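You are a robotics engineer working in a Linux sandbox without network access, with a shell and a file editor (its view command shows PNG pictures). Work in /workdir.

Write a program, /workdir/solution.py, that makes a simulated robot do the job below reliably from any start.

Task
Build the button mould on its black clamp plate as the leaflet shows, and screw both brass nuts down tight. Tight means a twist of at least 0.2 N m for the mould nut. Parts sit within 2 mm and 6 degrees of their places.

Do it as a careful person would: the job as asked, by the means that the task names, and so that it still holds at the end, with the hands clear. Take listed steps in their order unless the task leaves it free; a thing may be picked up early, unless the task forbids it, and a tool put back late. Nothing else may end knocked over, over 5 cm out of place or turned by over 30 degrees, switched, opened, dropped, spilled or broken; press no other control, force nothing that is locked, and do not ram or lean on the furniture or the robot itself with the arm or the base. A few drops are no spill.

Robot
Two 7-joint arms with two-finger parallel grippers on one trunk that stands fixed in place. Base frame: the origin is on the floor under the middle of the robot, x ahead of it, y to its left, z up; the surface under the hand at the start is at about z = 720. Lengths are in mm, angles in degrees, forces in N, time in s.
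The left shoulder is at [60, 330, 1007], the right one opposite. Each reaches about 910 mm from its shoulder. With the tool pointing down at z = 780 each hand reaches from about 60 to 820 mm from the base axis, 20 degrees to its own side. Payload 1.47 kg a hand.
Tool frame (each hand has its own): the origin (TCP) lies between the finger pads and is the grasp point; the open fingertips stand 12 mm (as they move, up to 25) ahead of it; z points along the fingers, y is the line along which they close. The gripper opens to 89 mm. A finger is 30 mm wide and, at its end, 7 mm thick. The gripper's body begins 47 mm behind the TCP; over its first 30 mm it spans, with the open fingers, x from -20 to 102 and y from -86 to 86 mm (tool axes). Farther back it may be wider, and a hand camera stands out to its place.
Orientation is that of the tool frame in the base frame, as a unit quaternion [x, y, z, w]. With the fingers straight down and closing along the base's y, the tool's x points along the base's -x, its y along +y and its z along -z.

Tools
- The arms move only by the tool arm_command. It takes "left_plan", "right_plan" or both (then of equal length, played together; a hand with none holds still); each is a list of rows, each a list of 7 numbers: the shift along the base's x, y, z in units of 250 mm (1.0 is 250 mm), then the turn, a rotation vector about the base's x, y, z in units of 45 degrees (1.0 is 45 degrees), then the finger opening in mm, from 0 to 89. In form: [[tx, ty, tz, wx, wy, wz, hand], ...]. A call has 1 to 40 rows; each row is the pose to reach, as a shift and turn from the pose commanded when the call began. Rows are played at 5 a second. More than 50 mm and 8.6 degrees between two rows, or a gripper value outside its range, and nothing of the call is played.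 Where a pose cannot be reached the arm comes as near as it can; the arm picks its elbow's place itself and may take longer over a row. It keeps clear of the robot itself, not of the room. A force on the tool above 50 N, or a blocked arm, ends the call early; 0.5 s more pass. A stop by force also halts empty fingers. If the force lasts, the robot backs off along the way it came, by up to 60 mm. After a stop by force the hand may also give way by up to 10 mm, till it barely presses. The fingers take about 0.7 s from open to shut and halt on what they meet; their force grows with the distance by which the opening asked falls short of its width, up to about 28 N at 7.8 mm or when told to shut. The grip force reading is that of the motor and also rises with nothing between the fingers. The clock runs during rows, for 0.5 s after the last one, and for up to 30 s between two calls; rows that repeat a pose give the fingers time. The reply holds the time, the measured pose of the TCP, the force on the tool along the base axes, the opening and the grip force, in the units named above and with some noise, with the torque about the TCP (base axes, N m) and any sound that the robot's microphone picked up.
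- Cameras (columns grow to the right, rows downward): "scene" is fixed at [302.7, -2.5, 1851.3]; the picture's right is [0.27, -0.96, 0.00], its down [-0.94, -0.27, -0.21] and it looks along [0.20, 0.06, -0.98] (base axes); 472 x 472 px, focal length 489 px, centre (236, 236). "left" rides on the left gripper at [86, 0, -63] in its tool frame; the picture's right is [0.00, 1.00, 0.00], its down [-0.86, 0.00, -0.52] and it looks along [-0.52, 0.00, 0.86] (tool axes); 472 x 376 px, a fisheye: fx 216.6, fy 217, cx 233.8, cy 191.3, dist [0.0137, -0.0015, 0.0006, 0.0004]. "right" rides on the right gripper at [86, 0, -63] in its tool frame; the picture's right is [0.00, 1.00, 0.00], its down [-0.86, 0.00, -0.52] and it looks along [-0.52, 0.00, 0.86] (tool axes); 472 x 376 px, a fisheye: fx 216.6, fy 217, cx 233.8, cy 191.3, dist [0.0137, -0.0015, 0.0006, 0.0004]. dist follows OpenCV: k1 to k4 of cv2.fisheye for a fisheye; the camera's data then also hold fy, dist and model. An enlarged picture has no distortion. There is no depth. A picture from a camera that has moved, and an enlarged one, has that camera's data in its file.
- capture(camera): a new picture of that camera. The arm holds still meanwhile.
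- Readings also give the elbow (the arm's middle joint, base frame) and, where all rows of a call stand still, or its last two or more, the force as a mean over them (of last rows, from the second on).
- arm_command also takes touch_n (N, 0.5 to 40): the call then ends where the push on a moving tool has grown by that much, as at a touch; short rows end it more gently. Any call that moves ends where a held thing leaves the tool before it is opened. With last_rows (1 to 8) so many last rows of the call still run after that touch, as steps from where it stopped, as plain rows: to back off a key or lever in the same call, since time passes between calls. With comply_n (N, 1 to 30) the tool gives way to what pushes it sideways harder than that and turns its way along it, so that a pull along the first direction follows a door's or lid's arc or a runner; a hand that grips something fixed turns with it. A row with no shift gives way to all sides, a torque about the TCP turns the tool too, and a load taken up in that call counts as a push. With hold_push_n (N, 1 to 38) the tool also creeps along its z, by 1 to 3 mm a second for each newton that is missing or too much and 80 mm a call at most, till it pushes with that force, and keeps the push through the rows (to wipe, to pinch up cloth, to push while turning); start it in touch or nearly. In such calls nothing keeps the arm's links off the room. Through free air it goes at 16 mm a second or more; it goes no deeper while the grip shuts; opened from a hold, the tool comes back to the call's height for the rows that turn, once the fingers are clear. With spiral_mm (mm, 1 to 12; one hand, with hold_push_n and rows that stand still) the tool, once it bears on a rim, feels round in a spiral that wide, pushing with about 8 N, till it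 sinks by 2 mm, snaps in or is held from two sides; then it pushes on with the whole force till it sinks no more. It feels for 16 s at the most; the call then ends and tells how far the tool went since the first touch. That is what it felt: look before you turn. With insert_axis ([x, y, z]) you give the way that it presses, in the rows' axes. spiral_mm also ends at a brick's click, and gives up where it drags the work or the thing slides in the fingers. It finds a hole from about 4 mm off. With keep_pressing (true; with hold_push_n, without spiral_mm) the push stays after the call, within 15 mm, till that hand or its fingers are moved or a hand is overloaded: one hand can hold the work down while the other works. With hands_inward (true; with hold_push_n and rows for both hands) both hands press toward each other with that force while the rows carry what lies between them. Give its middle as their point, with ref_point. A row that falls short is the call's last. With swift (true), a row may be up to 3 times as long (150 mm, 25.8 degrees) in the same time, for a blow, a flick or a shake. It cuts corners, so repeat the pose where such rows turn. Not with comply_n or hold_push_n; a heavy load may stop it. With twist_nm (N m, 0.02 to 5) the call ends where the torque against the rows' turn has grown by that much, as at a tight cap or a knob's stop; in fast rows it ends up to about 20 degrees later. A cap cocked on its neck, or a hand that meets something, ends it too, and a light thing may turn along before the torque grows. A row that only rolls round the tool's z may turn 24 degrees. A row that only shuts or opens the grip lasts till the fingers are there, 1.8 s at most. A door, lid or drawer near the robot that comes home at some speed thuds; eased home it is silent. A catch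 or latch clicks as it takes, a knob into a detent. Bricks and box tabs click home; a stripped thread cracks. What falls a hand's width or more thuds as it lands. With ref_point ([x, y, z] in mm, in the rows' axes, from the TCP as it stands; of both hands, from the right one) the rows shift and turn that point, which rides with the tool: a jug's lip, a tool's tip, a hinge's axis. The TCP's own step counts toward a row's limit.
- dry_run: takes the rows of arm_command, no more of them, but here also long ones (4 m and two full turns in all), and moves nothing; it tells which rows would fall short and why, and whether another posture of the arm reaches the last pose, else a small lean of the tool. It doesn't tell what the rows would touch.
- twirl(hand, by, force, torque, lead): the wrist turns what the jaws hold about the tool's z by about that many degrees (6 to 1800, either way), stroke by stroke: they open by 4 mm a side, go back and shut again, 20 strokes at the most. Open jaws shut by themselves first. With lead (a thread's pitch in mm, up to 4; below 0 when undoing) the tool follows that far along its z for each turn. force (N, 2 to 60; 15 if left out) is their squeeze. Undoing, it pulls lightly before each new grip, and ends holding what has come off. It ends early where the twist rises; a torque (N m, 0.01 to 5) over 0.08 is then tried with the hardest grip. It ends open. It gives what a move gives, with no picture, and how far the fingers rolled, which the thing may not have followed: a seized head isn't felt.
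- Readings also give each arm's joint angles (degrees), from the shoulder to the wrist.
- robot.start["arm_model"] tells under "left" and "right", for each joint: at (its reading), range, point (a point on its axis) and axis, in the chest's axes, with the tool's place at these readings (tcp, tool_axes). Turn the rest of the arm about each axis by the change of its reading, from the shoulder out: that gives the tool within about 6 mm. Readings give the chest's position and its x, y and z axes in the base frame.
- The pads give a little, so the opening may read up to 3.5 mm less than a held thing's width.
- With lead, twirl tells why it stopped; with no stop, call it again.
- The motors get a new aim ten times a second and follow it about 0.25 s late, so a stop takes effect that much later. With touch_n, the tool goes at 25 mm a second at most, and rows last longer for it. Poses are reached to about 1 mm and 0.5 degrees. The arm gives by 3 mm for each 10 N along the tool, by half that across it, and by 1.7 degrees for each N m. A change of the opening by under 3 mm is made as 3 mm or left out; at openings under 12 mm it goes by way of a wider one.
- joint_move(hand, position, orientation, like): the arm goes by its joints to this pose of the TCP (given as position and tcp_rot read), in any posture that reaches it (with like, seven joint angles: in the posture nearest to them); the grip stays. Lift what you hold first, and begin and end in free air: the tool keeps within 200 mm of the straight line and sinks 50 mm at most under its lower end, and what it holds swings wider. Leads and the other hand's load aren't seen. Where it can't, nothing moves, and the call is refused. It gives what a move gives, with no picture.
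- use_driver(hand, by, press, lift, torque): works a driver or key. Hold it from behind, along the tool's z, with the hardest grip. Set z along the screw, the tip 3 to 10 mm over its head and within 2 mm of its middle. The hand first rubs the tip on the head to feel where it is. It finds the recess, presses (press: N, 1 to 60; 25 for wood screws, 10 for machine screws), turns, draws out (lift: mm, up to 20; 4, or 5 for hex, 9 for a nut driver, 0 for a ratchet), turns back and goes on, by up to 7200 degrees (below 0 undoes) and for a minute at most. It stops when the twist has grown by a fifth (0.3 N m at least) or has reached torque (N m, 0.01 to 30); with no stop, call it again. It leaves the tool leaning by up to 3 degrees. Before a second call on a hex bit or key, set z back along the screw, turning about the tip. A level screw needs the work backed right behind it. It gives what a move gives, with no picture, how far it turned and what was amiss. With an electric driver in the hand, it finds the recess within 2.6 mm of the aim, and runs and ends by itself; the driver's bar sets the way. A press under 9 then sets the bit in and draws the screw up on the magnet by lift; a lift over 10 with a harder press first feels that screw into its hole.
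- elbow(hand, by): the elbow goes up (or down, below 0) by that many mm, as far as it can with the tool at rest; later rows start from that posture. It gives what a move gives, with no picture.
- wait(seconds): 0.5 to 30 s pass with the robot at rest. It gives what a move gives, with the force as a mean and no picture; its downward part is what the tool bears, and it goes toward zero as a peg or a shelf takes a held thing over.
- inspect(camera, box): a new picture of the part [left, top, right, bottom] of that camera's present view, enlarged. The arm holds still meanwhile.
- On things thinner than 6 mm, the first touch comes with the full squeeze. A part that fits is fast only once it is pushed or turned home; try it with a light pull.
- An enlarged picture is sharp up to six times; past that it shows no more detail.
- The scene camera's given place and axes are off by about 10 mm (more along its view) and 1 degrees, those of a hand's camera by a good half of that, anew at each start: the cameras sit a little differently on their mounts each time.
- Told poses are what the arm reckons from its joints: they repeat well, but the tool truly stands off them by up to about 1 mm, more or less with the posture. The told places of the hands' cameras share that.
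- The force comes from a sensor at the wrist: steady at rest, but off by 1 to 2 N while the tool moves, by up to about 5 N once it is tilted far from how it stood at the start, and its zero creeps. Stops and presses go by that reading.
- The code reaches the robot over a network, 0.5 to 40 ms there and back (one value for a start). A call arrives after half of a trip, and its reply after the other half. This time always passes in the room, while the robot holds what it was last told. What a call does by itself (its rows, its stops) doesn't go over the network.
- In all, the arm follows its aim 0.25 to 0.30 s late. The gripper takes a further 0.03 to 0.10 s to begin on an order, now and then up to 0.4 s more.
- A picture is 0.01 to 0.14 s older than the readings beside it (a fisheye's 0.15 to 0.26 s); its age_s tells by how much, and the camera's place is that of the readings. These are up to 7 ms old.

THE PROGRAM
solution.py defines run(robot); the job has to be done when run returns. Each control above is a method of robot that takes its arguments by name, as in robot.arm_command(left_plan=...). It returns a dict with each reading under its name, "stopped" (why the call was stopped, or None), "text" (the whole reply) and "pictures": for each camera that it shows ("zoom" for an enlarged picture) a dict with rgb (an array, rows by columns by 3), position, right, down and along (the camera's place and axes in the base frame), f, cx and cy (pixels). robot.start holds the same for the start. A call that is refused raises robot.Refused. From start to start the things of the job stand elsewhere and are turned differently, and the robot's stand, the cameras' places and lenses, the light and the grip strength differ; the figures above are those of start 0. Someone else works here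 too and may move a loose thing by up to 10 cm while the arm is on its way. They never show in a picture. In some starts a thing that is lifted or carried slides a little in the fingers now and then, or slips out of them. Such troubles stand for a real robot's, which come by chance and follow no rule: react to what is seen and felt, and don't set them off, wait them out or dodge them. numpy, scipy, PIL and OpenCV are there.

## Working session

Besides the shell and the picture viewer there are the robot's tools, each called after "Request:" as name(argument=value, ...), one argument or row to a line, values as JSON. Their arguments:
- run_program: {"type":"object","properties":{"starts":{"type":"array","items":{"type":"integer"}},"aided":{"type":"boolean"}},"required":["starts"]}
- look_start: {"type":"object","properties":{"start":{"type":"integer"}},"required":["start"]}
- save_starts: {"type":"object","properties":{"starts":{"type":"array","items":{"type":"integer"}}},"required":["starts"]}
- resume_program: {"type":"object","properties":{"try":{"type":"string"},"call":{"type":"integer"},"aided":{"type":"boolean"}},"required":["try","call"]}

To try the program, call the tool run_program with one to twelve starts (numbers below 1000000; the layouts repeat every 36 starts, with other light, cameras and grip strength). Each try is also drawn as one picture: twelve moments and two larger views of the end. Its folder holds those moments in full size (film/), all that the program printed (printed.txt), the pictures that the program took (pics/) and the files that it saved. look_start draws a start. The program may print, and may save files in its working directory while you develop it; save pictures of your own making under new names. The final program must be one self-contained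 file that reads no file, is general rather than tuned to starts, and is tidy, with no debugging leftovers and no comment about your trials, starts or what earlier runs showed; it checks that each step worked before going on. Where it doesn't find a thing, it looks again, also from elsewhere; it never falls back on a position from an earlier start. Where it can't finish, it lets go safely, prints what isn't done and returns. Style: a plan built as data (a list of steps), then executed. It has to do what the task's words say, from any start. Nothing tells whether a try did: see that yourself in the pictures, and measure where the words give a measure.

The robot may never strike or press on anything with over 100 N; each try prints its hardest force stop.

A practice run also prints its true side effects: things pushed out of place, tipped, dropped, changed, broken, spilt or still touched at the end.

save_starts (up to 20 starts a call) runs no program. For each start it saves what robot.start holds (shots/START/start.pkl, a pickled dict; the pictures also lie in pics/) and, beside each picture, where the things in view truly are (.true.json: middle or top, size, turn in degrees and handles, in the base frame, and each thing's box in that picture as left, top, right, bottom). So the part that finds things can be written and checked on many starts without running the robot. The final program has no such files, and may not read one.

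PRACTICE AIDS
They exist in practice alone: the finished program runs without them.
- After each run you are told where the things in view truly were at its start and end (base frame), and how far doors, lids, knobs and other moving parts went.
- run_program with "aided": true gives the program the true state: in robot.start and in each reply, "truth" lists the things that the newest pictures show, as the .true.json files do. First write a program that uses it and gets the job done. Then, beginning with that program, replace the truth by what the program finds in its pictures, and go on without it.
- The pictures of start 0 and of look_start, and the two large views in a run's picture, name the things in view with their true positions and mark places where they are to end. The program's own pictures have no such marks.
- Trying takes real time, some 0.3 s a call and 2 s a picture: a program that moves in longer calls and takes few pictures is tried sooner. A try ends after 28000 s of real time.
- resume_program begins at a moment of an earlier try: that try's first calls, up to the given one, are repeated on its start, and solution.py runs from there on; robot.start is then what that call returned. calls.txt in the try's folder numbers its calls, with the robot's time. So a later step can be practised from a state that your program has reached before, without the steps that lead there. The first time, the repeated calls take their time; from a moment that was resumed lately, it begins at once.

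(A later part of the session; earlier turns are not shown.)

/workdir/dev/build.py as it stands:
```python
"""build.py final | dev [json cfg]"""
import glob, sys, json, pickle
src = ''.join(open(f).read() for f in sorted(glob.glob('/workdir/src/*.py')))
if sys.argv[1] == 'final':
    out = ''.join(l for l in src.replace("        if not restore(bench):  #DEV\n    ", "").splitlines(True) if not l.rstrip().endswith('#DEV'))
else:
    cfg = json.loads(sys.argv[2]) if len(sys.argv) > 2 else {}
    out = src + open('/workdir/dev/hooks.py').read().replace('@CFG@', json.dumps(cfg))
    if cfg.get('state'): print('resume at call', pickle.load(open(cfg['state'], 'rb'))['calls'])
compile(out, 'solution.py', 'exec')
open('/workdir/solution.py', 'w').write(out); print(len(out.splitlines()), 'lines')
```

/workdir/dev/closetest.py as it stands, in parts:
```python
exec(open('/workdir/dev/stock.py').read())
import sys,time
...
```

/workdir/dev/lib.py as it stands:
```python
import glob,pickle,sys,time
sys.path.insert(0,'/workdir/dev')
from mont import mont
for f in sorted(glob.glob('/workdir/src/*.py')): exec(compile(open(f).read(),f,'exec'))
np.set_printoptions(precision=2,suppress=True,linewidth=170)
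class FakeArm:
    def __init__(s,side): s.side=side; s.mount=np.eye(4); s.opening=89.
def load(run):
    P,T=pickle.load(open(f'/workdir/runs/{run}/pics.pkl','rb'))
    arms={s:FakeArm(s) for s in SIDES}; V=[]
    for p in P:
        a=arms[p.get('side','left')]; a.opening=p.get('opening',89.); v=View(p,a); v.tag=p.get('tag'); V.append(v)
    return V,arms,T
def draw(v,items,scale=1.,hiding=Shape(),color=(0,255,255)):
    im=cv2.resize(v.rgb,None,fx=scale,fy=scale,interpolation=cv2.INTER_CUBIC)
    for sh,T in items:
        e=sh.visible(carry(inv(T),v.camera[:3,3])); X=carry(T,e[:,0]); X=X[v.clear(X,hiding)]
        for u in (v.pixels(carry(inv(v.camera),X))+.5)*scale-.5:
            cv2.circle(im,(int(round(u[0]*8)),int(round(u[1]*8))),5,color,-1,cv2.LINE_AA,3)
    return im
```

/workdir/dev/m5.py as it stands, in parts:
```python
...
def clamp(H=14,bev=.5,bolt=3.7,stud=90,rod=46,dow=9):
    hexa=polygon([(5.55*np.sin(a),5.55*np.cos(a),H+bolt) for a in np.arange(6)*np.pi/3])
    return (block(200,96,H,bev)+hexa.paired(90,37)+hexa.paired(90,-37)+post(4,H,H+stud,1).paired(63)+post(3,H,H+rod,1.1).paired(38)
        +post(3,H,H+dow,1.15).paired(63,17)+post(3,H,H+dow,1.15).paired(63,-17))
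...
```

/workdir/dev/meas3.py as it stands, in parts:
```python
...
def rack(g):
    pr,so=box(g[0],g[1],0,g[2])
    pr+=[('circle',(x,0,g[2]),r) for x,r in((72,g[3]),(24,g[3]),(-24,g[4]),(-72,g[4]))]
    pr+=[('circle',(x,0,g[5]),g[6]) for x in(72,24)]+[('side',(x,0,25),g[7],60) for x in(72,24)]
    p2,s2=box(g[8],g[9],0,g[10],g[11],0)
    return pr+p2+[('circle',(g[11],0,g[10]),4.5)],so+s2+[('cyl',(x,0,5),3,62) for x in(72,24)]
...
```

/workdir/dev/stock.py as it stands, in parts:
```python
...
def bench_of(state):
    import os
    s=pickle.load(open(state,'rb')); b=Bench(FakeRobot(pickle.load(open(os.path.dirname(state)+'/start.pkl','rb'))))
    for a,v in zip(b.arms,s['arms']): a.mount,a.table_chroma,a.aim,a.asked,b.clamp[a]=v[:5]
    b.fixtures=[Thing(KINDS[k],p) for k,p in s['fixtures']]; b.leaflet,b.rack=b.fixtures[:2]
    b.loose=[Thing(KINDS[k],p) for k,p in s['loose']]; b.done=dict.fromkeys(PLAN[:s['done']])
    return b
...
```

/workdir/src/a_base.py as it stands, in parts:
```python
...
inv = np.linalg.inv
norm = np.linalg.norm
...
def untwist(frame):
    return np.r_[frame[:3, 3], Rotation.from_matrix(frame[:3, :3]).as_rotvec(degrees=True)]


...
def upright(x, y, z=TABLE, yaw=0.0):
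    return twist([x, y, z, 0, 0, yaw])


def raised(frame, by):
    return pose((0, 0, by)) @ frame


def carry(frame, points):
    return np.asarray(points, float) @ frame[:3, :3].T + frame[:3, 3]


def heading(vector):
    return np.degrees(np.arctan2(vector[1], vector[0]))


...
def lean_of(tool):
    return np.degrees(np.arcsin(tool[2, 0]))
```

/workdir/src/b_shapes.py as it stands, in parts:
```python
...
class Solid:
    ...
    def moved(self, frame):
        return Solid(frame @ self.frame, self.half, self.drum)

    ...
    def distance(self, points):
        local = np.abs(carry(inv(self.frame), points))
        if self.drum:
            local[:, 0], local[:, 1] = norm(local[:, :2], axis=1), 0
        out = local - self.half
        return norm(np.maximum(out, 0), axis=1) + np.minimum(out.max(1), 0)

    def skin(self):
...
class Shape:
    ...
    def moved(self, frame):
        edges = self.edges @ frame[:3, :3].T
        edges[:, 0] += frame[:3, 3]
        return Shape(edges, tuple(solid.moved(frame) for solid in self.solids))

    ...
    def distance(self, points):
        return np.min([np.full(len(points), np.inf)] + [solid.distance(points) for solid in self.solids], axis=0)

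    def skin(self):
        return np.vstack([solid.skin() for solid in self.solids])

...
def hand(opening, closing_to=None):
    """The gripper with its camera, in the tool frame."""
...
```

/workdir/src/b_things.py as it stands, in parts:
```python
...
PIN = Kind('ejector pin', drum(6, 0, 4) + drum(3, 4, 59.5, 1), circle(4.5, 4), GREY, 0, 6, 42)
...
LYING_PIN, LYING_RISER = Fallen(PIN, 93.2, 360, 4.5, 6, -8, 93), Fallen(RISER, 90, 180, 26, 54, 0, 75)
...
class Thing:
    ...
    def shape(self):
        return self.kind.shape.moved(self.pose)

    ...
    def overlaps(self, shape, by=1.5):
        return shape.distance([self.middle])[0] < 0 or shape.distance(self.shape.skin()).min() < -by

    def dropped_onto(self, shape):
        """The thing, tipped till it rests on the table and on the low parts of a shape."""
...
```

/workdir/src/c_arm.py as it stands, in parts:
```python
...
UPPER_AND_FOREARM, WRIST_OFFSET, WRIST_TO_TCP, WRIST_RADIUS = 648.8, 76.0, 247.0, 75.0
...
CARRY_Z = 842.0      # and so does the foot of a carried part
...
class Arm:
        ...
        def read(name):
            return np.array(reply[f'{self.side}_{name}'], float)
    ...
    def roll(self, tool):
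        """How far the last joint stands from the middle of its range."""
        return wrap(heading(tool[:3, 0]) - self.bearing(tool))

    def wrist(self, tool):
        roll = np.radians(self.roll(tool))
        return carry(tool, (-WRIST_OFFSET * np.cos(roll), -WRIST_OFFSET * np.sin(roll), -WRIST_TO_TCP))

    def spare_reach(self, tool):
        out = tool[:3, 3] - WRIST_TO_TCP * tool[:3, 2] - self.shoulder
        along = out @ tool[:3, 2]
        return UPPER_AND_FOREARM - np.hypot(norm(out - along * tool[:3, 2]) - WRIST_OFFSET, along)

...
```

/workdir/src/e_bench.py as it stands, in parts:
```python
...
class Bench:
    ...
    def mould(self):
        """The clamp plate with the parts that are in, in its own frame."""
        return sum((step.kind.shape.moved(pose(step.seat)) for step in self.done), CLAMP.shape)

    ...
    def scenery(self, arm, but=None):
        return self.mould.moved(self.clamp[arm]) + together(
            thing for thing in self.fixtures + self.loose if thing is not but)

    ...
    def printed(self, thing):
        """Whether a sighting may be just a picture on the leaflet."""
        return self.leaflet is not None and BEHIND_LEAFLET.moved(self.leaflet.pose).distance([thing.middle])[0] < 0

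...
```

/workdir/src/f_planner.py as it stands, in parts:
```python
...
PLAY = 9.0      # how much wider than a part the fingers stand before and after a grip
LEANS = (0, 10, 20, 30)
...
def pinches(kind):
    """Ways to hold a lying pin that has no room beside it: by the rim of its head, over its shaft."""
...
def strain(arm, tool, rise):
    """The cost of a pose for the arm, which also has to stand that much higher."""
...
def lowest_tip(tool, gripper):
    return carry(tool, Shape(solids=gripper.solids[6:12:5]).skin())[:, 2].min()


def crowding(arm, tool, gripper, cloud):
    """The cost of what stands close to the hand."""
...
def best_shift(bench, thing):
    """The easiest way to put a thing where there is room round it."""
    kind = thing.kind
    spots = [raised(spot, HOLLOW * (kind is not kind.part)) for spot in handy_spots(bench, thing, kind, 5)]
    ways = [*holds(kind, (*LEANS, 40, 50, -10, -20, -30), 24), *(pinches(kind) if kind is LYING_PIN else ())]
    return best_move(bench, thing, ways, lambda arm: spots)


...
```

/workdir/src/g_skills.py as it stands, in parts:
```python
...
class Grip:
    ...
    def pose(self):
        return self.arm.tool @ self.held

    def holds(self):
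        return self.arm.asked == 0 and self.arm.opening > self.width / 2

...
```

View /tmp/e22.png

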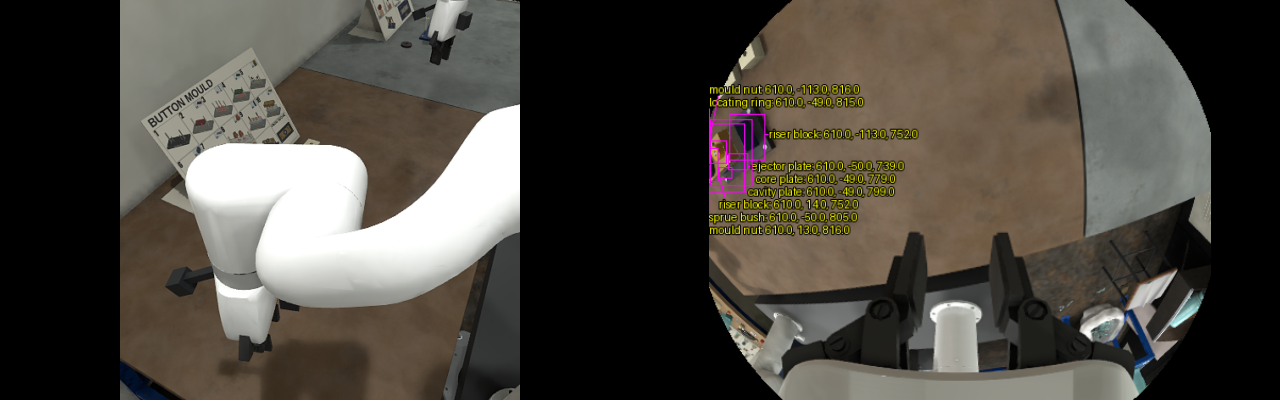

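Request:
run_program(
  starts=[28,29,30,31,32,33,34,35],
)

```text
start 28: the program ran to its end; ended at 1429 s after 666 calls; force stops 0; side effects: none; picture: runs/043_start28/film.png
truly, at the start (base frame, mm): ejector plate middle [549.0, -117.0, 725.0], turned -77.0 degrees; retainer plate middle [477.0, 398.0, 725.0], turned -165.0 degrees; core plate middle [741.0, 368.0, 729.0], turned -101.0 degrees; cavity plate middle [680.0, -268.0, 731.0], turned -86.0 degrees; riser block middle [758.0, 185.0, 738.0], turned 121.0 degrees; ejector pin middle [785.0, 32.0, 754.0], turned -90.0 degrees; return spring middle [475.0, -229.0, 728.0], turned 170.0 degrees; core insert middle [744.0, -61.0, 730.0], turned 24.0 degrees; guide pillar middle [722.0, -142.0, 738.0], turned -65.0 degrees; riser block middle [600.0, 135.0, 738.0], turned -78.0 degrees; ejector pin middle [785.0, -16.0, 754.0], turned -90.0 degrees; return spring middle [665.0, 195.0, 728.0], turned 132.0 degrees; core insert middle [505.0, -341.0, 730.0], turned -169.0 degrees; sprue bush middle [566.0, -308.0, 737.0], turned 92.0 degrees; locating ring middle [824.0, -283.0, 725.0], turned -32.0 degrees; mould nut middle [581.0, -364.0, 727.0], turned -16.0 degrees
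truly, at the end (base frame, mm): ejector plate middle [660.0, -50.0, 739.0], turned -90.0 degrees; retainer plate middle [660.0, -50.0, 749.0], turned 90.0 degrees; core plate middle [660.0, -50.0, 779.0], turned 90.0 degrees; cavity plate middle [660.0, -50.0, 799.0], turned 90.0 degrees; riser block middle [660.0, -112.0, 752.0], turned 89.0 degrees; return spring middle [660.0, -11.0, 762.0], turned -115.0 degrees; core insert middle [660.0, -67.0, 790.0], turned -178.0 degrees; guide pillar middle [644.0, -1.0, 792.0], turned -34.0 degrees; riser block middle [660.0, 13.0, 752.0], turned -90.0 degrees; core insert middle [661.0, -32.0, 790.0], turned -110.0 degrees; guide pillar middle [676.0, -99.0, 792.0], turned -127.0 degrees; sprue bush middle [660.0, -49.0, 805.0], turned 122.0 degrees; locating ring middle [661.0, -49.0, 815.0], turned -3.0 degrees; mould nut middle [660.0, -113.0, 816.0], turned -7.0 degrees; mould nut middle [660.0, 13.0, 816.0], turned 54.0 degrees
Trouble with the core insert: the core insert has moved.
Trouble with the core insert: the right hand did not get there (stopped in row 11 (right hand): the held thing left the tool; the commanded pose is now the measured one).
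Trouble with the cavity plate: the right hand did not get there (stopped in row 4 (right hand): the held thing left the tool; the commanded pose is now the measured one).
The mould is built and both nuts are tight.

start 29: the program ran to its end; ended at 861 s after 528 calls; force stops 0; side effects: none; picture: runs/043_start29/film.png
truly, at the start (base frame, mm): ejector plate middle [534.0, -68.0, 725.0], turned -6.0 degrees; retainer plate middle [467.0, 305.0, 725.0], turned 8.0 degrees; core plate middle [678.0, 351.0, 729.0], turned 120.0 degrees; cavity plate middle [601.0, -314.0, 731.0], turned 81.0 degrees; riser block middle [590.0, 208.0, 738.0], turned 159.0 degrees; ejector pin middle [785.0, 82.0, 754.0], turned -90.0 degrees; return spring middle [680.0, 241.0, 728.0], turned -162.0 degrees; core insert middle [525.0, -300.0, 730.0], turned 33.0 degrees; guide pillar middle [772.0, 232.0, 738.0], turned -30.0 degrees; riser block middle [682.0, 159.0, 738.0], turned 99.0 degrees; ejector pin middle [785.0, 34.0, 754.0], turned -90.0 degrees; return spring middle [736.0, 79.0, 728.0], turned -3.0 degrees; core insert middle [529.0, -153.0, 730.0], turned 127.0 degrees; guide pillar middle [748.0, 153.0, 738.0], turned -45.0 degrees; sprue bush middle [816.0, -238.0, 737.0], turned 124.0 degrees; locating ring middle [686.0, -193.0, 725.0], turned 85.0 degrees
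truly, at the end (base frame, mm): ejector plate middle [660.0, 0.0, 739.0], turned -90.0 degrees; retainer plate middle [467.0, 305.0, 725.0], turned 8.0 degrees; core plate middle [678.0, 351.0, 729.0], turned 120.0 degrees; cavity plate middle [601.0, -314.0, 731.0], turned 81.0 degrees; riser block middle [590.0, 208.0, 738.0], turned 159.0 degrees; ejector pin middle [661.0, 17.0, 770.0], turned -75.0 degrees; return spring middle [680.0, 241.0, 728.0], turned -162.0 degrees; core insert middle [525.0, -300.0, 730.0], turned 33.0 degrees; guide pillar middle [772.0, 232.0, 738.0], turned -30.0 degrees; riser block middle [682.0, 159.0, 738.0], turned 99.0 degrees; ejector pin middle [819.0, -12.0, 733.0], turned -157.0 degrees; return spring middle [736.0, 79.0, 728.0], turned -3.0 degrees; core insert middle [529.0, -153.0, 730.0], turned 127.0 degrees; guide pillar middle [748.0, 153.0, 738.0], turned -45.0 degrees; sprue bush middle [816.0, -238.0, 737.0], turned 124.0 degrees; locating ring middle [686.0, -193.0, 725.0], turned 85.0 degrees
Trouble with the ejector pin: the left hand did not get there (stopped in row 5 (left hand): the held thing left the tool; the commanded pose is now the measured one).
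Trouble with the ejector pin: no hand can get at the fallen ejector pin.
Trouble with the ejector pin: no hand can get at the fallen ejector pin.
Trouble with the ejector pin: no hand can get at the fallen ejector pin.
Trouble with the ejector pin: no hand can get at the fallen ejector pin.
Trouble with the ejector pin: no hand can get at the fallen ejector pin.
Trouble with the ejector pin: no hand can get at the fallen ejector pin.
Trouble with the ejector pin: no hand can get at the fallen ejector pin.
Trouble with the ejector pin: no hand can get at the fallen ejector pin.
Giving up: the ejector pin could not be fitted.
Not done: the ejector pin at (-17, 0, 20) on the clamp plate.
Not done: the retainer plate at (0, 0, 24) on the clamp plate.
Not done: the return spring at (38, 0, 34) on the clamp plate.
Not done: the return spring at (-38, 0, 34) on the clamp plate.
Not done: the riser block at (63, 0, 14) on the clamp plate.
Not done: the riser block at (-63, 0, 14) on the clamp plate.
Not done: the core plate at (0, 0, 50) on the clamp plate.
Not done: the core insert at (17, 0, 60) on the clamp plate.
Not done: the core insert at (-17, 0, 60) on the clamp plate.
Not done: the guide pillar at (49, 16, 54) on the clamp plate.
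Not done: the guide pillar at (-49, -16, 54) on the clamp plate.
Not done: the cavity plate at (0, 0, 68) on the clamp plate.
Not done: the sprue bush at (0, 0, 68) on the clamp plate.
Not done: the locating ring at (0, 0, 90) on the clamp plate.
Not done: the mould nut at (63, 0, 90) on the clamp plate.
Not done: the mould nut at (-63, 0, 90) on the clamp plate.

start 30: the program ran to its end; ended at 1484 s after 654 calls; force stops 0; side effects: none; picture: runs/043_start30/film.png
truly, at the start (base frame, mm): ejector plate middle [764.0, 461.0, 725.0], turned 178.0 degrees; retainer plate middle [516.0, 525.0, 725.0], turned -119.0 degrees; core plate middle [638.0, 291.0, 729.0], turned 20.0 degrees; cavity plate middle [662.0, -165.0, 731.0], turned -1.0 degrees; riser block middle [491.0, 375.0, 738.0], turned 173.0 degrees; ejector pin middle [785.0, 182.0, 754.0], turned -90.0 degrees; return spring middle [531.0, 279.0, 728.0], turned -151.0 degrees; core insert middle [410.0, 235.0, 730.0], turned 145.0 degrees; guide pillar middle [761.0, 262.0, 738.0], turned -10.0 degrees; riser block middle [789.0, 371.0, 738.0], turned 65.0 degrees; ejector pin middle [785.0, 134.0, 754.0], turned -90.0 degrees; return spring middle [715.0, 47.0, 728.0], turned -176.0 degrees; core insert middle [747.0, 146.0, 730.0], turned 30.0 degrees; guide pillar middle [586.0, -80.0, 738.0], turned -13.0 degrees; sprue bush middle [607.0, 5.0, 737.0], turned -166.0 degrees; locating ring middle [540.0, 14.0, 725.0], turned 51.0 degrees
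truly, at the end (base frame, mm): ejector plate middle [660.0, 100.0, 739.0], turned 90.0 degrees; retainer plate middle [660.0, 100.0, 749.0], turned 90.0 degrees; core plate middle [660.0, 100.0, 779.0], turned -90.0 degrees; cavity plate middle [660.0, 100.0, 799.0], turned 90.0 degrees; riser block middle [660.0, 163.0, 752.0], turned 90.0 degrees; return spring middle [661.0, 138.0, 762.0], turned 119.0 degrees; core insert middle [661.0, 117.0, 790.0], turned 103.0 degrees; guide pillar middle [645.0, 149.0, 792.0], turned 5.0 degrees; riser block middle [660.0, 37.0, 752.0], turned -90.0 degrees; core insert middle [661.0, 83.0, 790.0], turned -60.0 degrees; guide pillar middle [676.0, 51.0, 792.0], turned 2.0 degrees; sprue bush middle [660.0, 100.0, 805.0], turned 178.0 degrees; locating ring middle [661.0, 100.0, 815.0], turned 66.0 degrees; mould nut middle [660.0, 163.0, 816.0], turned 79.0 degrees; mould nut middle [660.0, 37.0, 816.0], turned 22.0 degrees
Trouble with the return spring: the fallen return spring has moved.
The mould is built and both nuts are tight.

start 31: the program ran to its end; ended at 1188 s after 535 calls; force stops 0; side effects: none; picture: runs/043_start31/film.png
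truly, at the start (base frame, mm): ejector plate middle [527.0, 266.0, 725.0], turned -47.0 degrees; retainer plate middle [675.0, 321.0, 725.0], turned 20.0 degrees; core plate middle [468.0, 10.0, 729.0], turned -106.0 degrees; cavity plate middle [550.0, -275.0, 731.0], turned -97.0 degrees; riser block middle [596.0, 132.0, 738.0], turned -17.0 degrees; ejector pin middle [735.0, 32.0, 754.0], turned -90.0 degrees; return spring middle [675.0, -197.0, 728.0], turned -28.0 degrees; core insert middle [643.0, -241.0, 730.0], turned 79.0 degrees; guide pillar middle [538.0, 38.0, 738.0], turned -79.0 degrees; riser block middle [666.0, 93.0, 738.0], turned -44.0 degrees; ejector pin middle [735.0, -16.0, 754.0], turned -90.0 degrees; return spring middle [710.0, 167.0, 728.0], turned -86.0 degrees; core insert middle [626.0, -344.0, 730.0], turned 49.0 degrees; guide pillar middle [489.0, -141.0, 738.0], turned -110.0 degrees; sprue bush middle [404.0, -234.0, 737.0], turned 119.0 degrees; locating ring middle [819.0, -334.0, 725.0], turned 136.0 degrees
truly, at the end (base frame, mm): ejector plate middle [610.0, -50.0, 739.0], turned -90.0 degrees; retainer plate middle [611.0, -50.0, 749.0], turned -90.0 degrees; core plate middle [610.0, -49.0, 779.0], turned -90.0 degrees; cavity plate middle [610.0, -49.0, 799.0], turned -90.0 degrees; riser block middle [610.0, 14.0, 752.0], turned -90.0 degrees; ejector pin middle [611.0, -33.0, 770.0], turned -90.0 degrees; return spring middle [611.0, -88.0, 762.0], turned 46.0 degrees; core insert middle [611.0, -66.0, 790.0], turned 140.0 degrees; guide pillar middle [626.0, -98.0, 792.0], turned -79.0 degrees; riser block middle [610.0, -112.0, 752.0], turned -89.0 degrees; ejector pin middle [611.0, -66.0, 770.0], turned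 -120.0 degrees; return spring middle [611.0, -12.0, 762.0], turned -161.0 degrees; core insert middle [610.0, -32.0, 790.0], turned 109.0 degrees; guide pillar middle [594.0, 0.0, 792.0], turned -125.0 degrees; sprue bush middle [610.0, -49.0, 805.0], turned 134.0 degrees; locating ring middle [611.0, -49.0, 815.0], turned 152.0 degrees
The mould is built and both nuts are tight.

start 32: the program ran to its end; ended at 1239 s after 569 calls; force stops 0; side effects: none; picture: runs/043_start32/film.png
truly, at the start (base frame, mm): ejector plate middle [504.0, 196.0, 725.0], turned 169.0 degrees; retainer plate middle [380.0, 411.0, 725.0], turned 62.0 degrees; core plate middle [628.0, 308.0, 729.0], turned 4.0 degrees; cavity plate middle [545.0, -226.0, 731.0], turned 75.0 degrees; riser block middle [667.0, 159.0, 738.0], turned 0.0 degrees; ejector pin middle [735.0, 82.0, 754.0], turned -90.0 degrees; return spring middle [671.0, -132.0, 728.0], turned 129.0 degrees; core insert middle [761.0, 189.0, 730.0], turned 42.0 degrees; guide pillar middle [711.0, -95.0, 738.0], turned 85.0 degrees; riser block middle [856.0, 244.0, 738.0], turned -38.0 degrees; ejector pin middle [735.0, 34.0, 754.0], turned -90.0 degrees; return spring middle [365.0, -217.0, 728.0], turned 149.0 degrees; core insert middle [662.0, -306.0, 730.0], turned 143.0 degrees; guide pillar middle [509.0, 94.0, 738.0], turned 166.0 degrees; sprue bush middle [710.0, -1.0, 737.0], turned -177.0 degrees; locating ring middle [766.0, -322.0, 725.0], turned -40.0 degrees
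truly, at the end (base frame, mm): ejector plate middle [610.0, 0.0, 739.0], turned 90.0 degrees; retainer plate middle [610.0, 0.0, 749.0], turned -90.0 degrees; core plate middle [610.0, 0.0, 779.0], turned -90.0 degrees; cavity plate middle [610.0, 0.0, 799.0], turned 90.0 degrees; riser block middle [610.0, 63.0, 752.0], turned -90.0 degrees; core insert middle [611.0, -17.0, 790.0], turned -16.0 degrees; guide pillar middle [626.0, -49.0, 792.0], turned 39.0 degrees; riser block middle [610.0, -63.0, 752.0], turned -90.0 degrees; return spring middle [611.0, -38.0, 762.0], turned 119.0 degrees; core insert middle [610.0, 18.0, 790.0], turned -157.0 degrees; sprue bush middle [610.0, 0.0, 805.0], turned -177.0 degrees; locating ring middle [610.0, 0.0, 815.0], turned -10.0 degrees; mould nut middle [610.0, -63.0, 816.0], turned -32.0 degrees; mould nut middle [610.0, 63.0, 816.0], turned -167.0 degrees
Trouble with the core insert: the core insert has moved.
The mould is built and both nuts are tight.

start 33: the program ran to its end; ended at 1174 s after 533 calls; force stops 0; side effects: none; picture: runs/043_start33/film.png
truly, at the start (base frame, mm): ejector plate middle [384.0, -275.0, 725.0], turned -102.0 degrees; retainer plate middle [544.0, 288.0, 725.0], turned -12.0 degrees; core plate middle [597.0, 57.0, 729.0], turned 110.0 degrees; cavity plate middle [659.0, -502.0, 731.0], turned -154.0 degrees; riser block middle [451.0, 176.0, 738.0], turned 28.0 degrees; core insert middle [558.0, -393.0, 730.0], turned 158.0 degrees; guide pillar middle [748.0, 115.0, 738.0], turned -140.0 degrees; riser block middle [342.0, -159.0, 738.0], turned -145.0 degrees; return spring middle [511.0, -185.0, 728.0], turned 95.0 degrees; core insert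 middle [770.0, -169.0, 730.0], turned 26.0 degrees; guide pillar middle [761.0, -413.0, 738.0], turned -177.0 degrees; sprue bush middle [672.0, -358.0, 737.0], turned -37.0 degrees; locating ring middle [473.0, -383.0, 725.0], turned -33.0 degrees; mould nut middle [686.0, -84.0, 727.0], turned 157.0 degrees; mould nut middle [676.0, -262.0, 727.0], turned 5.0 degrees
truly, at the end (base frame, mm): ejector plate middle [610.0, -200.0, 739.0], turned -90.0 degrees; retainer plate middle [610.0, -200.0, 749.0], turned -90.0 degrees; core plate middle [610.0, -199.0, 779.0], turned 90.0 degrees; cavity plate middle [610.0, -200.0, 799.0], turned -90.0 degrees; riser block middle [610.0, -262.0, 752.0], turned 90.0 degrees; core insert middle [611.0, -183.0, 790.0], turned -142.0 degrees; guide pillar middle [626.0, -249.0, 792.0], turned -126.0 degrees; riser block middle [611.0, -137.0, 752.0], turned -90.0 degrees; return spring middle [611.0, -162.0, 762.0], turned 139.0 degrees; guide pillar middle [594.0, -151.0, 792.0], turned -162.0 degrees; sprue bush middle [611.0, -200.0, 805.0], turned -21.0 degrees; locating ring middle [611.0, -200.0, 815.0], turned -18.0 degrees; mould nut middle [610.0, -137.0, 816.0], turned 150.0 degrees; mould nut middle [610.0, -263.0, 816.0], turned -17.0 degrees
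The mould is built and both nuts are tight.

start 34: the program ran to its end; ended at 1285 s after 598 calls; force stops 0; side effects: none; picture: runs/043_start34/film.png
truly, at the start (base frame, mm): ejector plate middle [515.0, 276.0, 725.0], turned 162.0 degrees; retainer plate middle [350.0, 302.0, 725.0], turned 133.0 degrees; core plate middle [626.0, 280.0, 729.0], turned -92.0 degrees; cavity plate middle [397.0, -22.0, 731.0], turned -12.0 degrees; riser block middle [741.0, 249.0, 738.0], turned 87.0 degrees; ejector pin middle [785.0, 182.0, 754.0], turned -90.0 degrees; return spring middle [757.0, 378.0, 728.0], turned 23.0 degrees; core insert middle [566.0, 150.0, 730.0], turned 63.0 degrees; guide pillar middle [554.0, 41.0, 738.0], turned -143.0 degrees; riser block middle [708.0, 439.0, 738.0], turned -70.0 degrees; ejector pin middle [785.0, 134.0, 754.0], turned -90.0 degrees; return spring middle [731.0, -36.0, 728.0], turned -153.0 degrees; core insert middle [525.0, 94.0, 730.0], turned 78.0 degrees; guide pillar middle [536.0, -11.0, 738.0], turned -20.0 degrees; sprue bush middle [838.0, -78.0, 737.0], turned -69.0 degrees; locating ring middle [699.0, -121.0, 725.0], turned -146.0 degrees
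truly, at the end (base frame, mm): ejector plate middle [660.0, 100.0, 739.0], turned 90.0 degrees; retainer plate middle [660.0, 100.0, 749.0], turned 90.0 degrees; core plate middle [660.0, 100.0, 779.0], turned -90.0 degrees; cavity plate middle [660.0, 100.0, 799.0], turned -90.0 degrees; riser block middle [660.0, 37.0, 752.0], turned 90.0 degrees; core insert middle [660.0, 83.0, 790.0], turned 3.0 degrees; guide pillar middle [645.0, 149.0, 792.0], turned -98.0 degrees; riser block middle [660.0, 163.0, 752.0], turned -90.0 degrees; core insert middle [660.0, 117.0, 790.0], turned 47.0 degrees; guide pillar middle [676.0, 51.0, 792.0], turned -5.0 degrees; sprue bush middle [660.0, 100.0, 805.0], turned -54.0 degrees; locating ring middle [660.0, 101.0, 815.0], turned -131.0 degrees; mould nut middle [660.0, 163.0, 816.0], turned 44.0 degrees; mould nut middle [660.0, 37.0, 816.0], turned -1.0 degrees
Trouble with the ejector pin: the left hand did not get there (stopped in row 3 (left hand): the held thing left the tool; the commanded pose is now the measured one).
The mould is built and both nuts are tight.

start 35: the program ran to its end; ended at 1441 s after 689 calls; force stops 0; side effects: none; picture: runs/043_start35/film.png
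truly, at the start (base frame, mm): ejector plate middle [525.0, 179.0, 725.0], turned 160.0 degrees; retainer plate middle [402.0, 11.0, 725.0], turned 97.0 degrees; core plate middle [527.0, 317.0, 729.0], turned 159.0 degrees; cavity plate middle [549.0, -323.0, 731.0], turned 4.0 degrees; riser block middle [485.0, -7.0, 738.0], turned 148.0 degrees; ejector pin middle [735.0, 82.0, 754.0], turned -90.0 degrees; return spring middle [415.0, 259.0, 728.0], turned -92.0 degrees; core insert middle [355.0, 193.0, 730.0], turned -38.0 degrees; guide pillar middle [543.0, 24.0, 738.0], turned 64.0 degrees; riser block middle [634.0, 205.0, 738.0], turned 133.0 degrees; ejector pin middle [735.0, 34.0, 754.0], turned -90.0 degrees; return spring middle [709.0, 138.0, 728.0], turned -116.0 degrees; core insert middle [579.0, -144.0, 730.0], turned -176.0 degrees; guide pillar middle [555.0, -187.0, 738.0], turned 52.0 degrees; sprue bush middle [678.0, -9.0, 737.0], turned 18.0 degrees; locating ring middle [750.0, -278.0, 725.0], turned 110.0 degrees
truly, at the end (base frame, mm): ejector plate middle [610.0, 0.0, 739.0], turned 90.0 degrees; retainer plate middle [610.0, 0.0, 749.0], turned 90.0 degrees; core plate middle [610.0, 1.0, 779.0], turned 90.0 degrees; cavity plate middle [610.0, 0.0, 799.0], turned 90.0 degrees; riser block middle [609.0, 63.0, 752.0], turned 91.0 degrees; ejector pin middle [611.0, 18.0, 770.0], turned -75.0 degrees; return spring middle [611.0, 38.0, 762.0], turned -166.0 degrees; core insert middle [611.0, 18.0, 790.0], turned -38.0 degrees; guide pillar middle [626.0, -49.0, 792.0], turned 78.0 degrees; riser block middle [610.0, -62.0, 752.0], turned 90.0 degrees; ejector pin middle [610.0, -16.0, 770.0], turned -120.0 degrees; return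 spring middle [610.0, -38.0, 762.0], turned -176.0 degrees; core insert middle [611.0, -16.0, 790.0], turned -117.0 degrees; guide pillar middle [594.0, 49.0, 792.0], turned 56.0 degrees; sprue bush middle [610.0, 1.0, 805.0], turned 47.0 degrees; locating ring middle [611.0, 1.0, 815.0], turned 140.0 degrees
Trouble with the riser block: the riser block has moved.
Trouble with the mould nut: the left hand did not get there (stopped in row 9 (left hand): the held thing left the tool; the commanded pose is now the measured one).
The mould is built and both nuts are tight.
```

```bash
cd /workdir; grep -n -c . runs/043_start29/calls.txt; sed -n 125,175p runs/043_start29/calls.txt | awk '{printf "%s:%s ", $1, substr($4,1,3)}'; echo; ls runs/043_start29/pics | grep png | sed -n 58,90p | tr '\n' ' '; cat dev/mont.py; cat dev/stock.py
```

```text
528
125:arm 126:ins 127:arm 128:arm 129:arm 130:arm 131:ins 132:arm 133:ins 134:arm 135:ins 136:arm 137:ins 138:arm 139:ins 140:ins 141:ins 142:ins 143:arm 144:arm 145:ins 146:arm 147:ins 148:arm 149:ins 150:arm 151:arm 152:ins 153:arm 154:ins 155:arm 156:ins 157:ins 158:ins 159:ins 160:arm 161:ins 162:ins 163:ins 164:ins 165:arm 166:ins 167:ins 168:ins 169:ins 170:arm 171:ins 172:ins 173:ins 174:ins 175:arm 
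117_zoom.png 120_zoom.png 124_zoom.png 127_zoom.png 131_zoom.png 134_zoom.png 137_zoom.png 139_zoom.png 142_zoom.png 145_zoom.png 148_zoom.png 154_zoom.png 156_zoom.png 158_zoom.png 160_zoom.png 163_zoom.png 164_zoom.png 165_zoom.png 166_zoom.png 170_zoom.png 172_zoom.png 174_zoom.png 178_zoom.png 180_zoom.png 182_zoom.png 183_zoom.png 184_zoom.png 185_zoom.png 187_zoom.png 188_zoom.png 189_zoom.png 190_zoom.png 193_zoom.png import sys, numpy as np
from PIL import Image, ImageDraw
def mont(files, out, cols=3, scale=1.0, label=True):
    ims=[Image.open(f).convert('RGB') if isinstance(f,str) else Image.fromarray(f) for f in files]
    if scale!=1: ims=[i.resize((int(i.width*scale),int(i.height*scale)),Image.LANCZOS) for i in ims]
    w=max(i.width for i in ims); h=max(i.height for i in ims)
    rows=(len(ims)+cols-1)//cols
    M=Image.new('RGB',(w*min(cols,len(ims)),h*rows))
    for k,i in enumerate(ims):
        M.paste(i,((k%cols)*w,(k//cols)*h))
        if label and isinstance(files[k],str): ImageDraw.Draw(M).text(((k%cols)*w+3,(k//cols)*h+3),files[k].split('/')[-1],fill=(0,255,255))
    M.save(out)
if __name__=='__main__':
    mont(sys.argv[4:], sys.argv[1], int(sys.argv[2]), float(sys.argv[3]))
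exec(open('/workdir/dev/lib.py').read())
KINDS={k.name:k for k in [CLAMP,RACK,STAND,LEAFLET]+[s.kind for s in PLAN]}; KINDS.update(dict(enumerate(FALLEN)))
def log(*a): print(*a)
def show(*a,**k): pass
class FakeRobot:
    Refused=KeyError
    def __init__(s,start): s.start=start
def bench_of(state):
    import os
    s=pickle.load(open(state,'rb')); b=Bench(FakeRobot(pickle.load(open(os.path.dirname(state)+'/start.pkl','rb'))))
    for a,v in zip(b.arms,s['arms']): a.mount,a.table_chroma,a.aim,a.asked,b.clamp[a]=v[:5]
    b.fixtures=[Thing(KINDS[k],p) for k,p in s['fixtures']]; b.leaflet,b.rack=b.fixtures[:2]
    b.loose=[Thing(KINDS[k],p) for k,p in s['loose']]; b.done=dict.fromkeys(PLAN[:s['done']])
    return b
def views_of(b,f):
    d=pickle.load(open(f,'rb')); V=[]
    for pic,side,at,op in d['views']:
        a=b.arms[SIDES.index(side)]; a.tool,a.opening=at,op; V.append(View(pic,a))
    return V,d
def crops(V,thing,half=35,n=4,out=220,overlay=True,hiding=Shape()):
    ims=[]
    for v in V:
        if v.shows(thing.top[None],20)[0]:
            c=carry(inv(v.camera),(thing.top+thing.pose[:3,3])/2); u=v.pixels(c); r=half*v.focal/c[2]; s=out/(2*r)
            M=np.array([[s,0,out/2-s*u[0]],[0,s,out/2-s*u[1]]]); im=cv2.warpAffine(v.rgb,M,(out,out),flags=cv2.INTER_CUBIC)
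            if overlay:
                e=thing.kind.shape.visible(carry(inv(thing.pose),v.camera[:3,3])); X=carry(thing.pose,e[:,0]); X=X[v.clear(X,hiding)]
                for p in v.pixels(carry(inv(v.camera),X))@M[:,:2].T+M[:,2]: cv2.circle(im,(int(p[0]*8),int(p[1]*8)),5,(0,255,255),-1,cv2.LINE_AA,3)
            ims.append(im)
    return (ims+[np.zeros((out,out,3),np.uint8)]*n)[:n]

def dump(*a): pass
class Run:
    def __init__(s,name):
        s.dir=glob.glob(f'/workdir/runs/{name}')[0]; s.meta=pickle.load(open(s.dir+'/views.pkl','rb'))
        s.files=sorted(glob.glob(s.dir+'/pics/*_zoom.png'),key=lambda f:int(f.split('/')[-1].split('_')[0]))
        s.index={m['call']:i for i,m in enumerate(s.meta)}
        s.b=bench_of(sorted(glob.glob(s.dir+'/state_*.pkl'))[0])
    def view(s,call,b=None):
        i=s.index[call]; m=s.meta[i]; a=(b or s.b).arms[SIDES.index(m['side'])]; a.tool,a.opening=m['tool'],m['opening']
        return View(dict(m,rgb=cv2.imread(s.files[i])[...,::-1].copy()),a)
    def cases(s,*tags):
        return [(c,t,KINDS.get(k),p,Shape(solids=tuple(Solid(*x) for x in h))) for c,t,k,p,h in pickle.load(open(s.dir+'/cases.pkl','rb')) if t in tags]
def bench_at(f):
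    """the bench as a close_ or stock_ dump has it"""
    import os
    d=pickle.load(open(f,'rb')); R=Run(f.split('/')[-2]); b=bench_of(sorted(glob.glob(os.path.dirname(f)+'/state_*.pkl'))[0])
    b.loose=[Thing(KINDS[k],p) for k,p in d['old']]; b.done=dict.fromkeys(PLAN[i] for i in d['done'])
    b.refuted=[Thing(KINDS[k],p) for k,p in d.get('refuted',[])]
    if 'fixtures' in d: b.fixtures=[Thing(KINDS[k],p) for k,p in d['fixtures']]; b.leaflet,b.rack=b.fixtures[:2]
    return b,R,d
def close_case(f):
    b,R,d=bench_at(f); V=[R.view(c,b) for c in d['views']]
    for v in V: v.discount(b.scenery(v.arm))
    return b,Thing(KINDS[d['guess'][0]],d['guess'][1]),V,d['truth']
```

```bash
cd /workdir/runs/043_start29/pics && python /workdir/dev/mont.py /tmp/m.png 3 0.62 170_zoom.png 172_zoom.png 174_zoom.png
```

```text
(no output)
```

View /tmp/m.png

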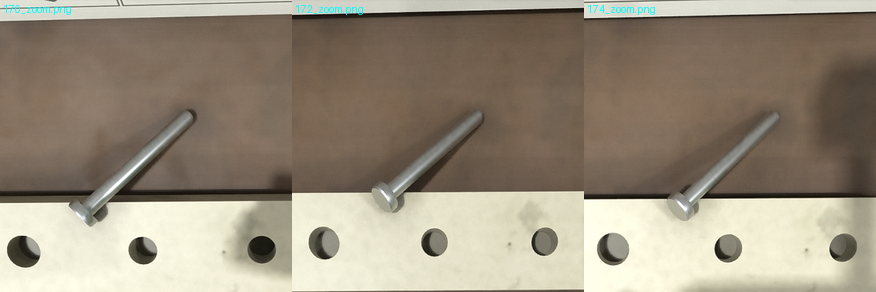

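```bash
cd /workdir && python dev/build.py dev '{"stop":2}'
```

```text
2055 lines
```

Request:
run_program(
  starts=[29],
  aided=true,
)

```text
start 29: the program ran to its end; ended at 190 s after 119 calls; force stops 0; side effects: none; picture: runs/044_start29/film.png
truly, at the start (base frame, mm): ejector plate middle [534.0, -68.0, 725.0], turned -6.0 degrees; retainer plate middle [467.0, 305.0, 725.0], turned 8.0 degrees; core plate middle [678.0, 351.0, 729.0], turned 120.0 degrees; cavity plate middle [601.0, -314.0, 731.0], turned 81.0 degrees; riser block middle [590.0, 208.0, 738.0], turned 159.0 degrees; ejector pin middle [785.0, 82.0, 754.0], turned -90.0 degrees; return spring middle [680.0, 241.0, 728.0], turned -162.0 degrees; core insert middle [525.0, -300.0, 730.0], turned 33.0 degrees; guide pillar middle [772.0, 232.0, 738.0], turned -30.0 degrees; riser block middle [682.0, 159.0, 738.0], turned 99.0 degrees; ejector pin middle [785.0, 34.0, 754.0], turned -90.0 degrees; return spring middle [736.0, 79.0, 728.0], turned -3.0 degrees; core insert middle [529.0, -153.0, 730.0], turned 127.0 degrees; guide pillar middle [748.0, 153.0, 738.0], turned -45.0 degrees; sprue bush middle [816.0, -238.0, 737.0], turned 124.0 degrees; locating ring middle [686.0, -193.0, 725.0], turned 85.0 degrees
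truly, at the end (base frame, mm): ejector plate middle [660.0, 0.0, 739.0], turned -90.0 degrees; retainer plate middle [467.0, 305.0, 725.0], turned 8.0 degrees; core plate middle [678.0, 351.0, 729.0], turned 120.0 degrees; cavity plate middle [601.0, -314.0, 731.0], turned 81.0 degrees; riser block middle [590.0, 208.0, 738.0], turned 159.0 degrees; ejector pin middle [660.0, 17.0, 770.0], turned -75.0 degrees; return spring middle [680.0, 241.0, 728.0], turned -162.0 degrees; core insert middle [525.0, -300.0, 730.0], turned 33.0 degrees; guide pillar middle [772.0, 232.0, 738.0], turned -30.0 degrees; riser block middle [682.0, 159.0, 738.0], turned 99.0 degrees; ejector pin middle [785.0, 34.0, 754.0], turned -90.0 degrees; return spring middle [736.0, 79.0, 728.0], turned -3.0 degrees; core insert middle [529.0, -153.0, 730.0], turned 127.0 degrees; guide pillar middle [748.0, 153.0, 738.0], turned -45.0 degrees; sprue bush middle [816.0, -238.0, 737.0], turned 124.0 degrees; locating ring middle [686.0, -193.0, 725.0], turned 85.0 degrees
EXC SystemError('dev stop')
```

```bash
cd /workdir && cat dev/lib.py | head -20; cat > dev/p1.py <<'EOF'
exec(open('/workdir/dev/stock.py').read())
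b = bench_of('/workdir/runs/044_start29/state_02.pkl')
b.loose = [t for t in b.loose if t.kind is not PIN]
print('leaflet', untwist(b.leaflet.pose)[[0,1,5]], 'rack', untwist(b.rack.pose)[[0,1,5]])
def pin_between(head, tip):
    z = np.subtract(tip, head); z = z / norm(z); y = np.cross((0,0,1), z); y /= norm(y)
    P = pose(head, np.c_[np.cross(y, z), y, z])
    return Thing(LYING_PIN, P @ inv(LYING_PIN.rest))
d = np.array([np.cos(np.radians(-45)), np.sin(np.radians(-45)), -0.33]); d /= norm(d)
c = np.array([819, -12, 733.]); t = pin_between(c - 29.75 * d, c + 29.75 * d)
print(untwist(t.pose), t.shape.skin()[:, 2].min(), b.scenery(b.arms[0]).distance(t.shape.skin()).min())
b.loose.append(t); cloud = b.scenery(b.arms[0], t).skin()
for arm in b.arms:
    for cost, hold, w in [*holds(LYING_PIN, (*LEANS, 40, 50, 60, 70, -10, -20, -30), 24), *pinches(LYING_PIN)]:
        tool = t.pose @ hold; s = strain(arm, tool, CARRY_Z - t.pose[2, 3])
        sp = arm.spare_reach(tool), arm.spare_reach(raised(tool, CARRY_Z - t.pose[2, 3]))
        if min(sp) > -10: print(arm.side, round(cost, 1), w, 'lean', round(lean_of(hold)), round(lean_of(tool)), 'at', hold[:3, 3].round(), 'spare', np.round(sp), 'roll', round(arm.roll(tool)), 'strain', round(s, 1), 'crowd', round(crowding(arm, tool, hand(w + PLAY, w), cloud), 1), 'low', round(lowest_tip(tool, hand(w + PLAY, w)), 1))
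EOF
python dev/p1.py | awk 'NR<4 || NR%3==0' | head -50
```

```text
import glob,pickle,sys,time
sys.path.insert(0,'/workdir/dev')
from mont import mont
for f in sorted(glob.glob('/workdir/src/*.py')): exec(compile(open(f).read(),f,'exec'))
np.set_printoptions(precision=2,suppress=True,linewidth=170)
class FakeArm:
    def __init__(s,side): s.side=side; s.mount=np.eye(4); s.opening=89.
def load(run):
    P,T=pickle.load(open(f'/workdir/runs/{run}/pics.pkl','rb'))
    arms={s:FakeArm(s) for s in SIDES}; V=[]
    for p in P:
        a=arms[p.get('side','left')]; a.opening=p.get('opening',89.); v=View(p,a); v.tag=p.get('tag'); V.append(v)
    return V,arms,T
def draw(v,items,scale=1.,hiding=Shape(),color=(0,255,255)):
    im=cv2.resize(v.rgb,None,fx=scale,fy=scale,interpolation=cv2.INTER_CUBIC)
    for sh,T in items:
        e=sh.visible(carry(inv(T),v.camera[:3,3])); X=carry(T,e[:,0]); X=X[v.clear(X,hiding)]
        for u in (v.pixels(carry(inv(v.camera),X))+.5)*scale-.5:
            cv2.circle(im,(int(round(u[0]*8)),int(round(u[1]*8))),5,color,-1,cv2.LINE_AA,3)
    return im
leaflet [874.59  42.9  -88.85] rack [784.86  10.95  90.19]
[818.17 -11.17 728.65   5.91  14.28 -44.74] 720.974330221172 -0.5176555686051643
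left 10.7 6 lean 50 35 at [-19.   0.  28.] spare [17. 22.] roll -25 strain 4.8 crowd inf low 732.1
left 9.4 6 lean 50 35 at [-7.  0. 24.] spare [ 7. 13.] roll -25 strain 12.3 crowd inf low 725.1
left 12.5 6 lean 60 45 at [-15.   0.  26.] spare [32. 43.] roll -26 strain 4.4 crowd inf low 730.0
left 14.6 6 lean 60 45 at [-1.  0. 22.] spare [19. 32.] roll -26 strain 8.1 crowd inf low 722.5
left 20.2 6 lean 70 55 at [-3.  0. 24.] spare [31. 49.] roll -27 strain 4.4 crowd inf low 725.8
right 10.3 59.5 lean 40 38 at [-0. -1. 23.] spare [ 5. 13.] roll 19 strain 21.6 crowd inf low 715.0
right 13.5 59.5 lean 60 57 at [-0. -6. 20.] spare [38. 58.] roll 8 strain 9.1 crowd inf low 715.0
right 14.3 59.5 lean 70 65 at [-0. -8. 18.] spare [44. 69.] roll -3 strain 10.1 crowd inf low 715.0
right 15 4 lean 40 38 at [-26. -15.  29.] spare [26. 32.] roll 16 strain 10.0 crowd inf low 732.7
right 18 4 lean 50 47 at [-26. -16.  30.] spare [46. 58.] roll 11 strain 9.5 crowd inf low 734.8
```

```bash
cd /workdir && cat >> dev/p1.py <<'EOF'
print('----')
def why(arm, tool, w):
    g = hand(w + PLAY, w); out = []
    for name, sh in [('mould', b.mould.moved(b.clamp[arm]))] + [(x.kind.name, x.shape) for x in b.fixtures + b.loose if x is not t]:
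        pts = sh.skin(); pts = pts[pts[:, 2] > lowest_tip(tool, g)]
        if not len(pts): continue
        loc = carry(inv(tool), pts); d = [s.distance(loc).min() for s in g.solids]
        if min(d) < 1.7: out.append((name, int(np.argmin(d)), round(min(d), 1)))
        if norm(pts - arm.wrist(tool), axis=1).min() < WRIST_RADIUS + 10: out.append((name, 'wrist'))
    return out
for arm in b.arms:
    for cost, hold, w in [*holds(LYING_PIN, (*LEANS, 40, 50, 60, -10, -20, -30), 24), *pinches(LYING_PIN)]:
        tool = t.pose @ hold; s = strain(arm, tool, CARRY_Z - t.pose[2, 3])
        if s < np.inf and lowest_tip(tool, hand(w + PLAY, w)) > 720.5: print(arm.side, round(cost, 1), w, 'lean', round(lean_of(hold)), 'at', hold[:3, 3].round(), 'strain', round(s, 1), why(arm, tool, w))
EOF
python dev/p1.py | sed -n '/----/,$p' | head -40
```

```text
----
left 10.7 6 lean 50 at [-19.   0.  28.] strain 4.8 [('pin rack', 6, np.float64(-2.5))]
left 14.4 6 lean 50 at [-13.   0.  28.] strain 8.3 [('pin rack', 6, np.float64(-1.1))]
left 7.7 6 lean 50 at [-13.   0.  24.] strain 8.0 [('pin rack', 6, np.float64(-2.4))]
left 9.4 6 lean 50 at [-7.  0. 24.] strain 12.3 [('pin rack', 6, np.float64(-0.7))]
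left 12.5 6 lean 60 at [-15.   0.  26.] strain 4.4 [('pin rack', 6, np.float64(-1.1))]
left 17.4 6 lean 60 at [-9.  0. 26.] strain 5.3 [('pin rack', 7, np.float64(1.0))]
left 10.5 6 lean 60 at [-9.  0. 22.] strain 5.3 [('mould', 'wrist'), ('pin rack', 6, np.float64(-1.1))]
left 14.6 6 lean 60 at [-1.  0. 22.] strain 8.1 [('mould', 'wrist'), ('pin rack', 6, np.float64(1.6))]
right 15 4 lean 40 at [-26. -15.  29.] strain 10.0 [('pin rack', 6, np.float64(-1.2))]
right 18 4 lean 40 at [-26. -13.  31.] strain 10.6 [('pin rack', 6, np.float64(-0.1))]
right 15 4 lean 50 at [-26. -18.  28.] strain 9.5 [('pin rack', 6, np.float64(-1.4))]
right 18 4 lean 50 at [-26. -16.  30.] strain 9.5 [('pin rack', 6, np.float64(0.0))]
```

```bash
cd /workdir && python - <<'EOF'
import glob, pickle, numpy as np
seen = {}
for f in sorted(glob.glob('runs/0[34]*/state_01.pkl')):
    s = pickle.load(open(f, 'rb')); n = int(f.split('start')[1].split('/')[0]) % 36
    seen[n] = (f, s['fixtures'][1][1][:2, 3].round(), s['fixtures'][0][1][:2, 3].round())
for n, v in sorted(seen.items()): print(n, *v)
EOF
cat > dev/p2.py <<'EOF'
exec(open('/workdir/dev/stock.py').read())
from multiprocessing import Pool
def cases(f, n, seed):
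    b = bench_of(f); b.loose = [t for t in b.loose if t.kind is not PIN]; rng = np.random.default_rng(seed); known = b.scenery(b.arms[0]); out = []
    while len(out) < n:
        c = carry(b.rack.pose, (rng.choice([72, 24]), 0, 0))[:2] + rng.normal(0, 35, 2)
        t = Thing(LYING_PIN, upright(*c, yaw=rng.uniform(0, 360))).dropped_onto(known)
        if not t.overlaps(known, 1.2) and not b.printed(t): out.append(t)
    return b, out
def one(a):
    b, ts = cases(*a[:3]); t = ts[a[3]]; b.loose.append(t); res = []
    for level in LEVELS:
        b.least_room = level
        m = best_shift(b, t)
        if m.arm: break
    return (a[0], a[3], level if m.arm else None, round(m.cost), m.width, (inv(b.rack.pose) @ t.pose)[:3, 3].round(), round(heading(t.pose[:, 0])), round(np.degrees(np.arccos(t.pose[2, 2]))))
LEVELS = eval(sys.argv[1])
jobs = [(f'/workdir/runs/{f}', 30, 1, i) for f in sys.argv[2:] for i in range(30)]
t0 = time.time()
with Pool(2) as p: R = p.map(one, jobs, 1)
for f in sys.argv[2:]:
    r = [x for x in R if x[0].endswith(f)]; print(f, Counter(x[2] for x in r), 'pinch', sum(x[4] == 4 for x in r))
    for x in r:
        if x[2] is None: print('    ', *x[1:2], *x[5:])
print(time.time() - t0)
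EOF
```

```text
2 runs/039_start38/state_01.pkl [735.  11.] [831. -10.]
3 runs/034_start39/state_01.pkl [735. -88.] [800. -68.]
4 runs/036_start40/state_01.pkl [785. -40.] [829. -33.]
5 runs/035_start41/state_01.pkl [736.  10.] [789.  29.]
6 runs/036_start42/state_01.pkl [834. -90.] [ 903. -163.]
7 runs/034_start43/state_01.pkl [736.  10.] [811.  41.]
8 runs/037_start44/state_01.pkl [735. 110.] [821. 107.]
10 runs/035_start46/state_01.pkl [735.  61.] [810. 104.]
11 runs/039_start47/state_01.pkl [736. -90.] [801. -34.]
12 runs/036_start48/state_01.pkl [735. -39.] [813. -68.]
13 runs/038_start49/state_01.pkl [785.  59.] [853. 147.]
29 runs/044_start29/state_01.pkl [785.  11.] [875.  43.]
```

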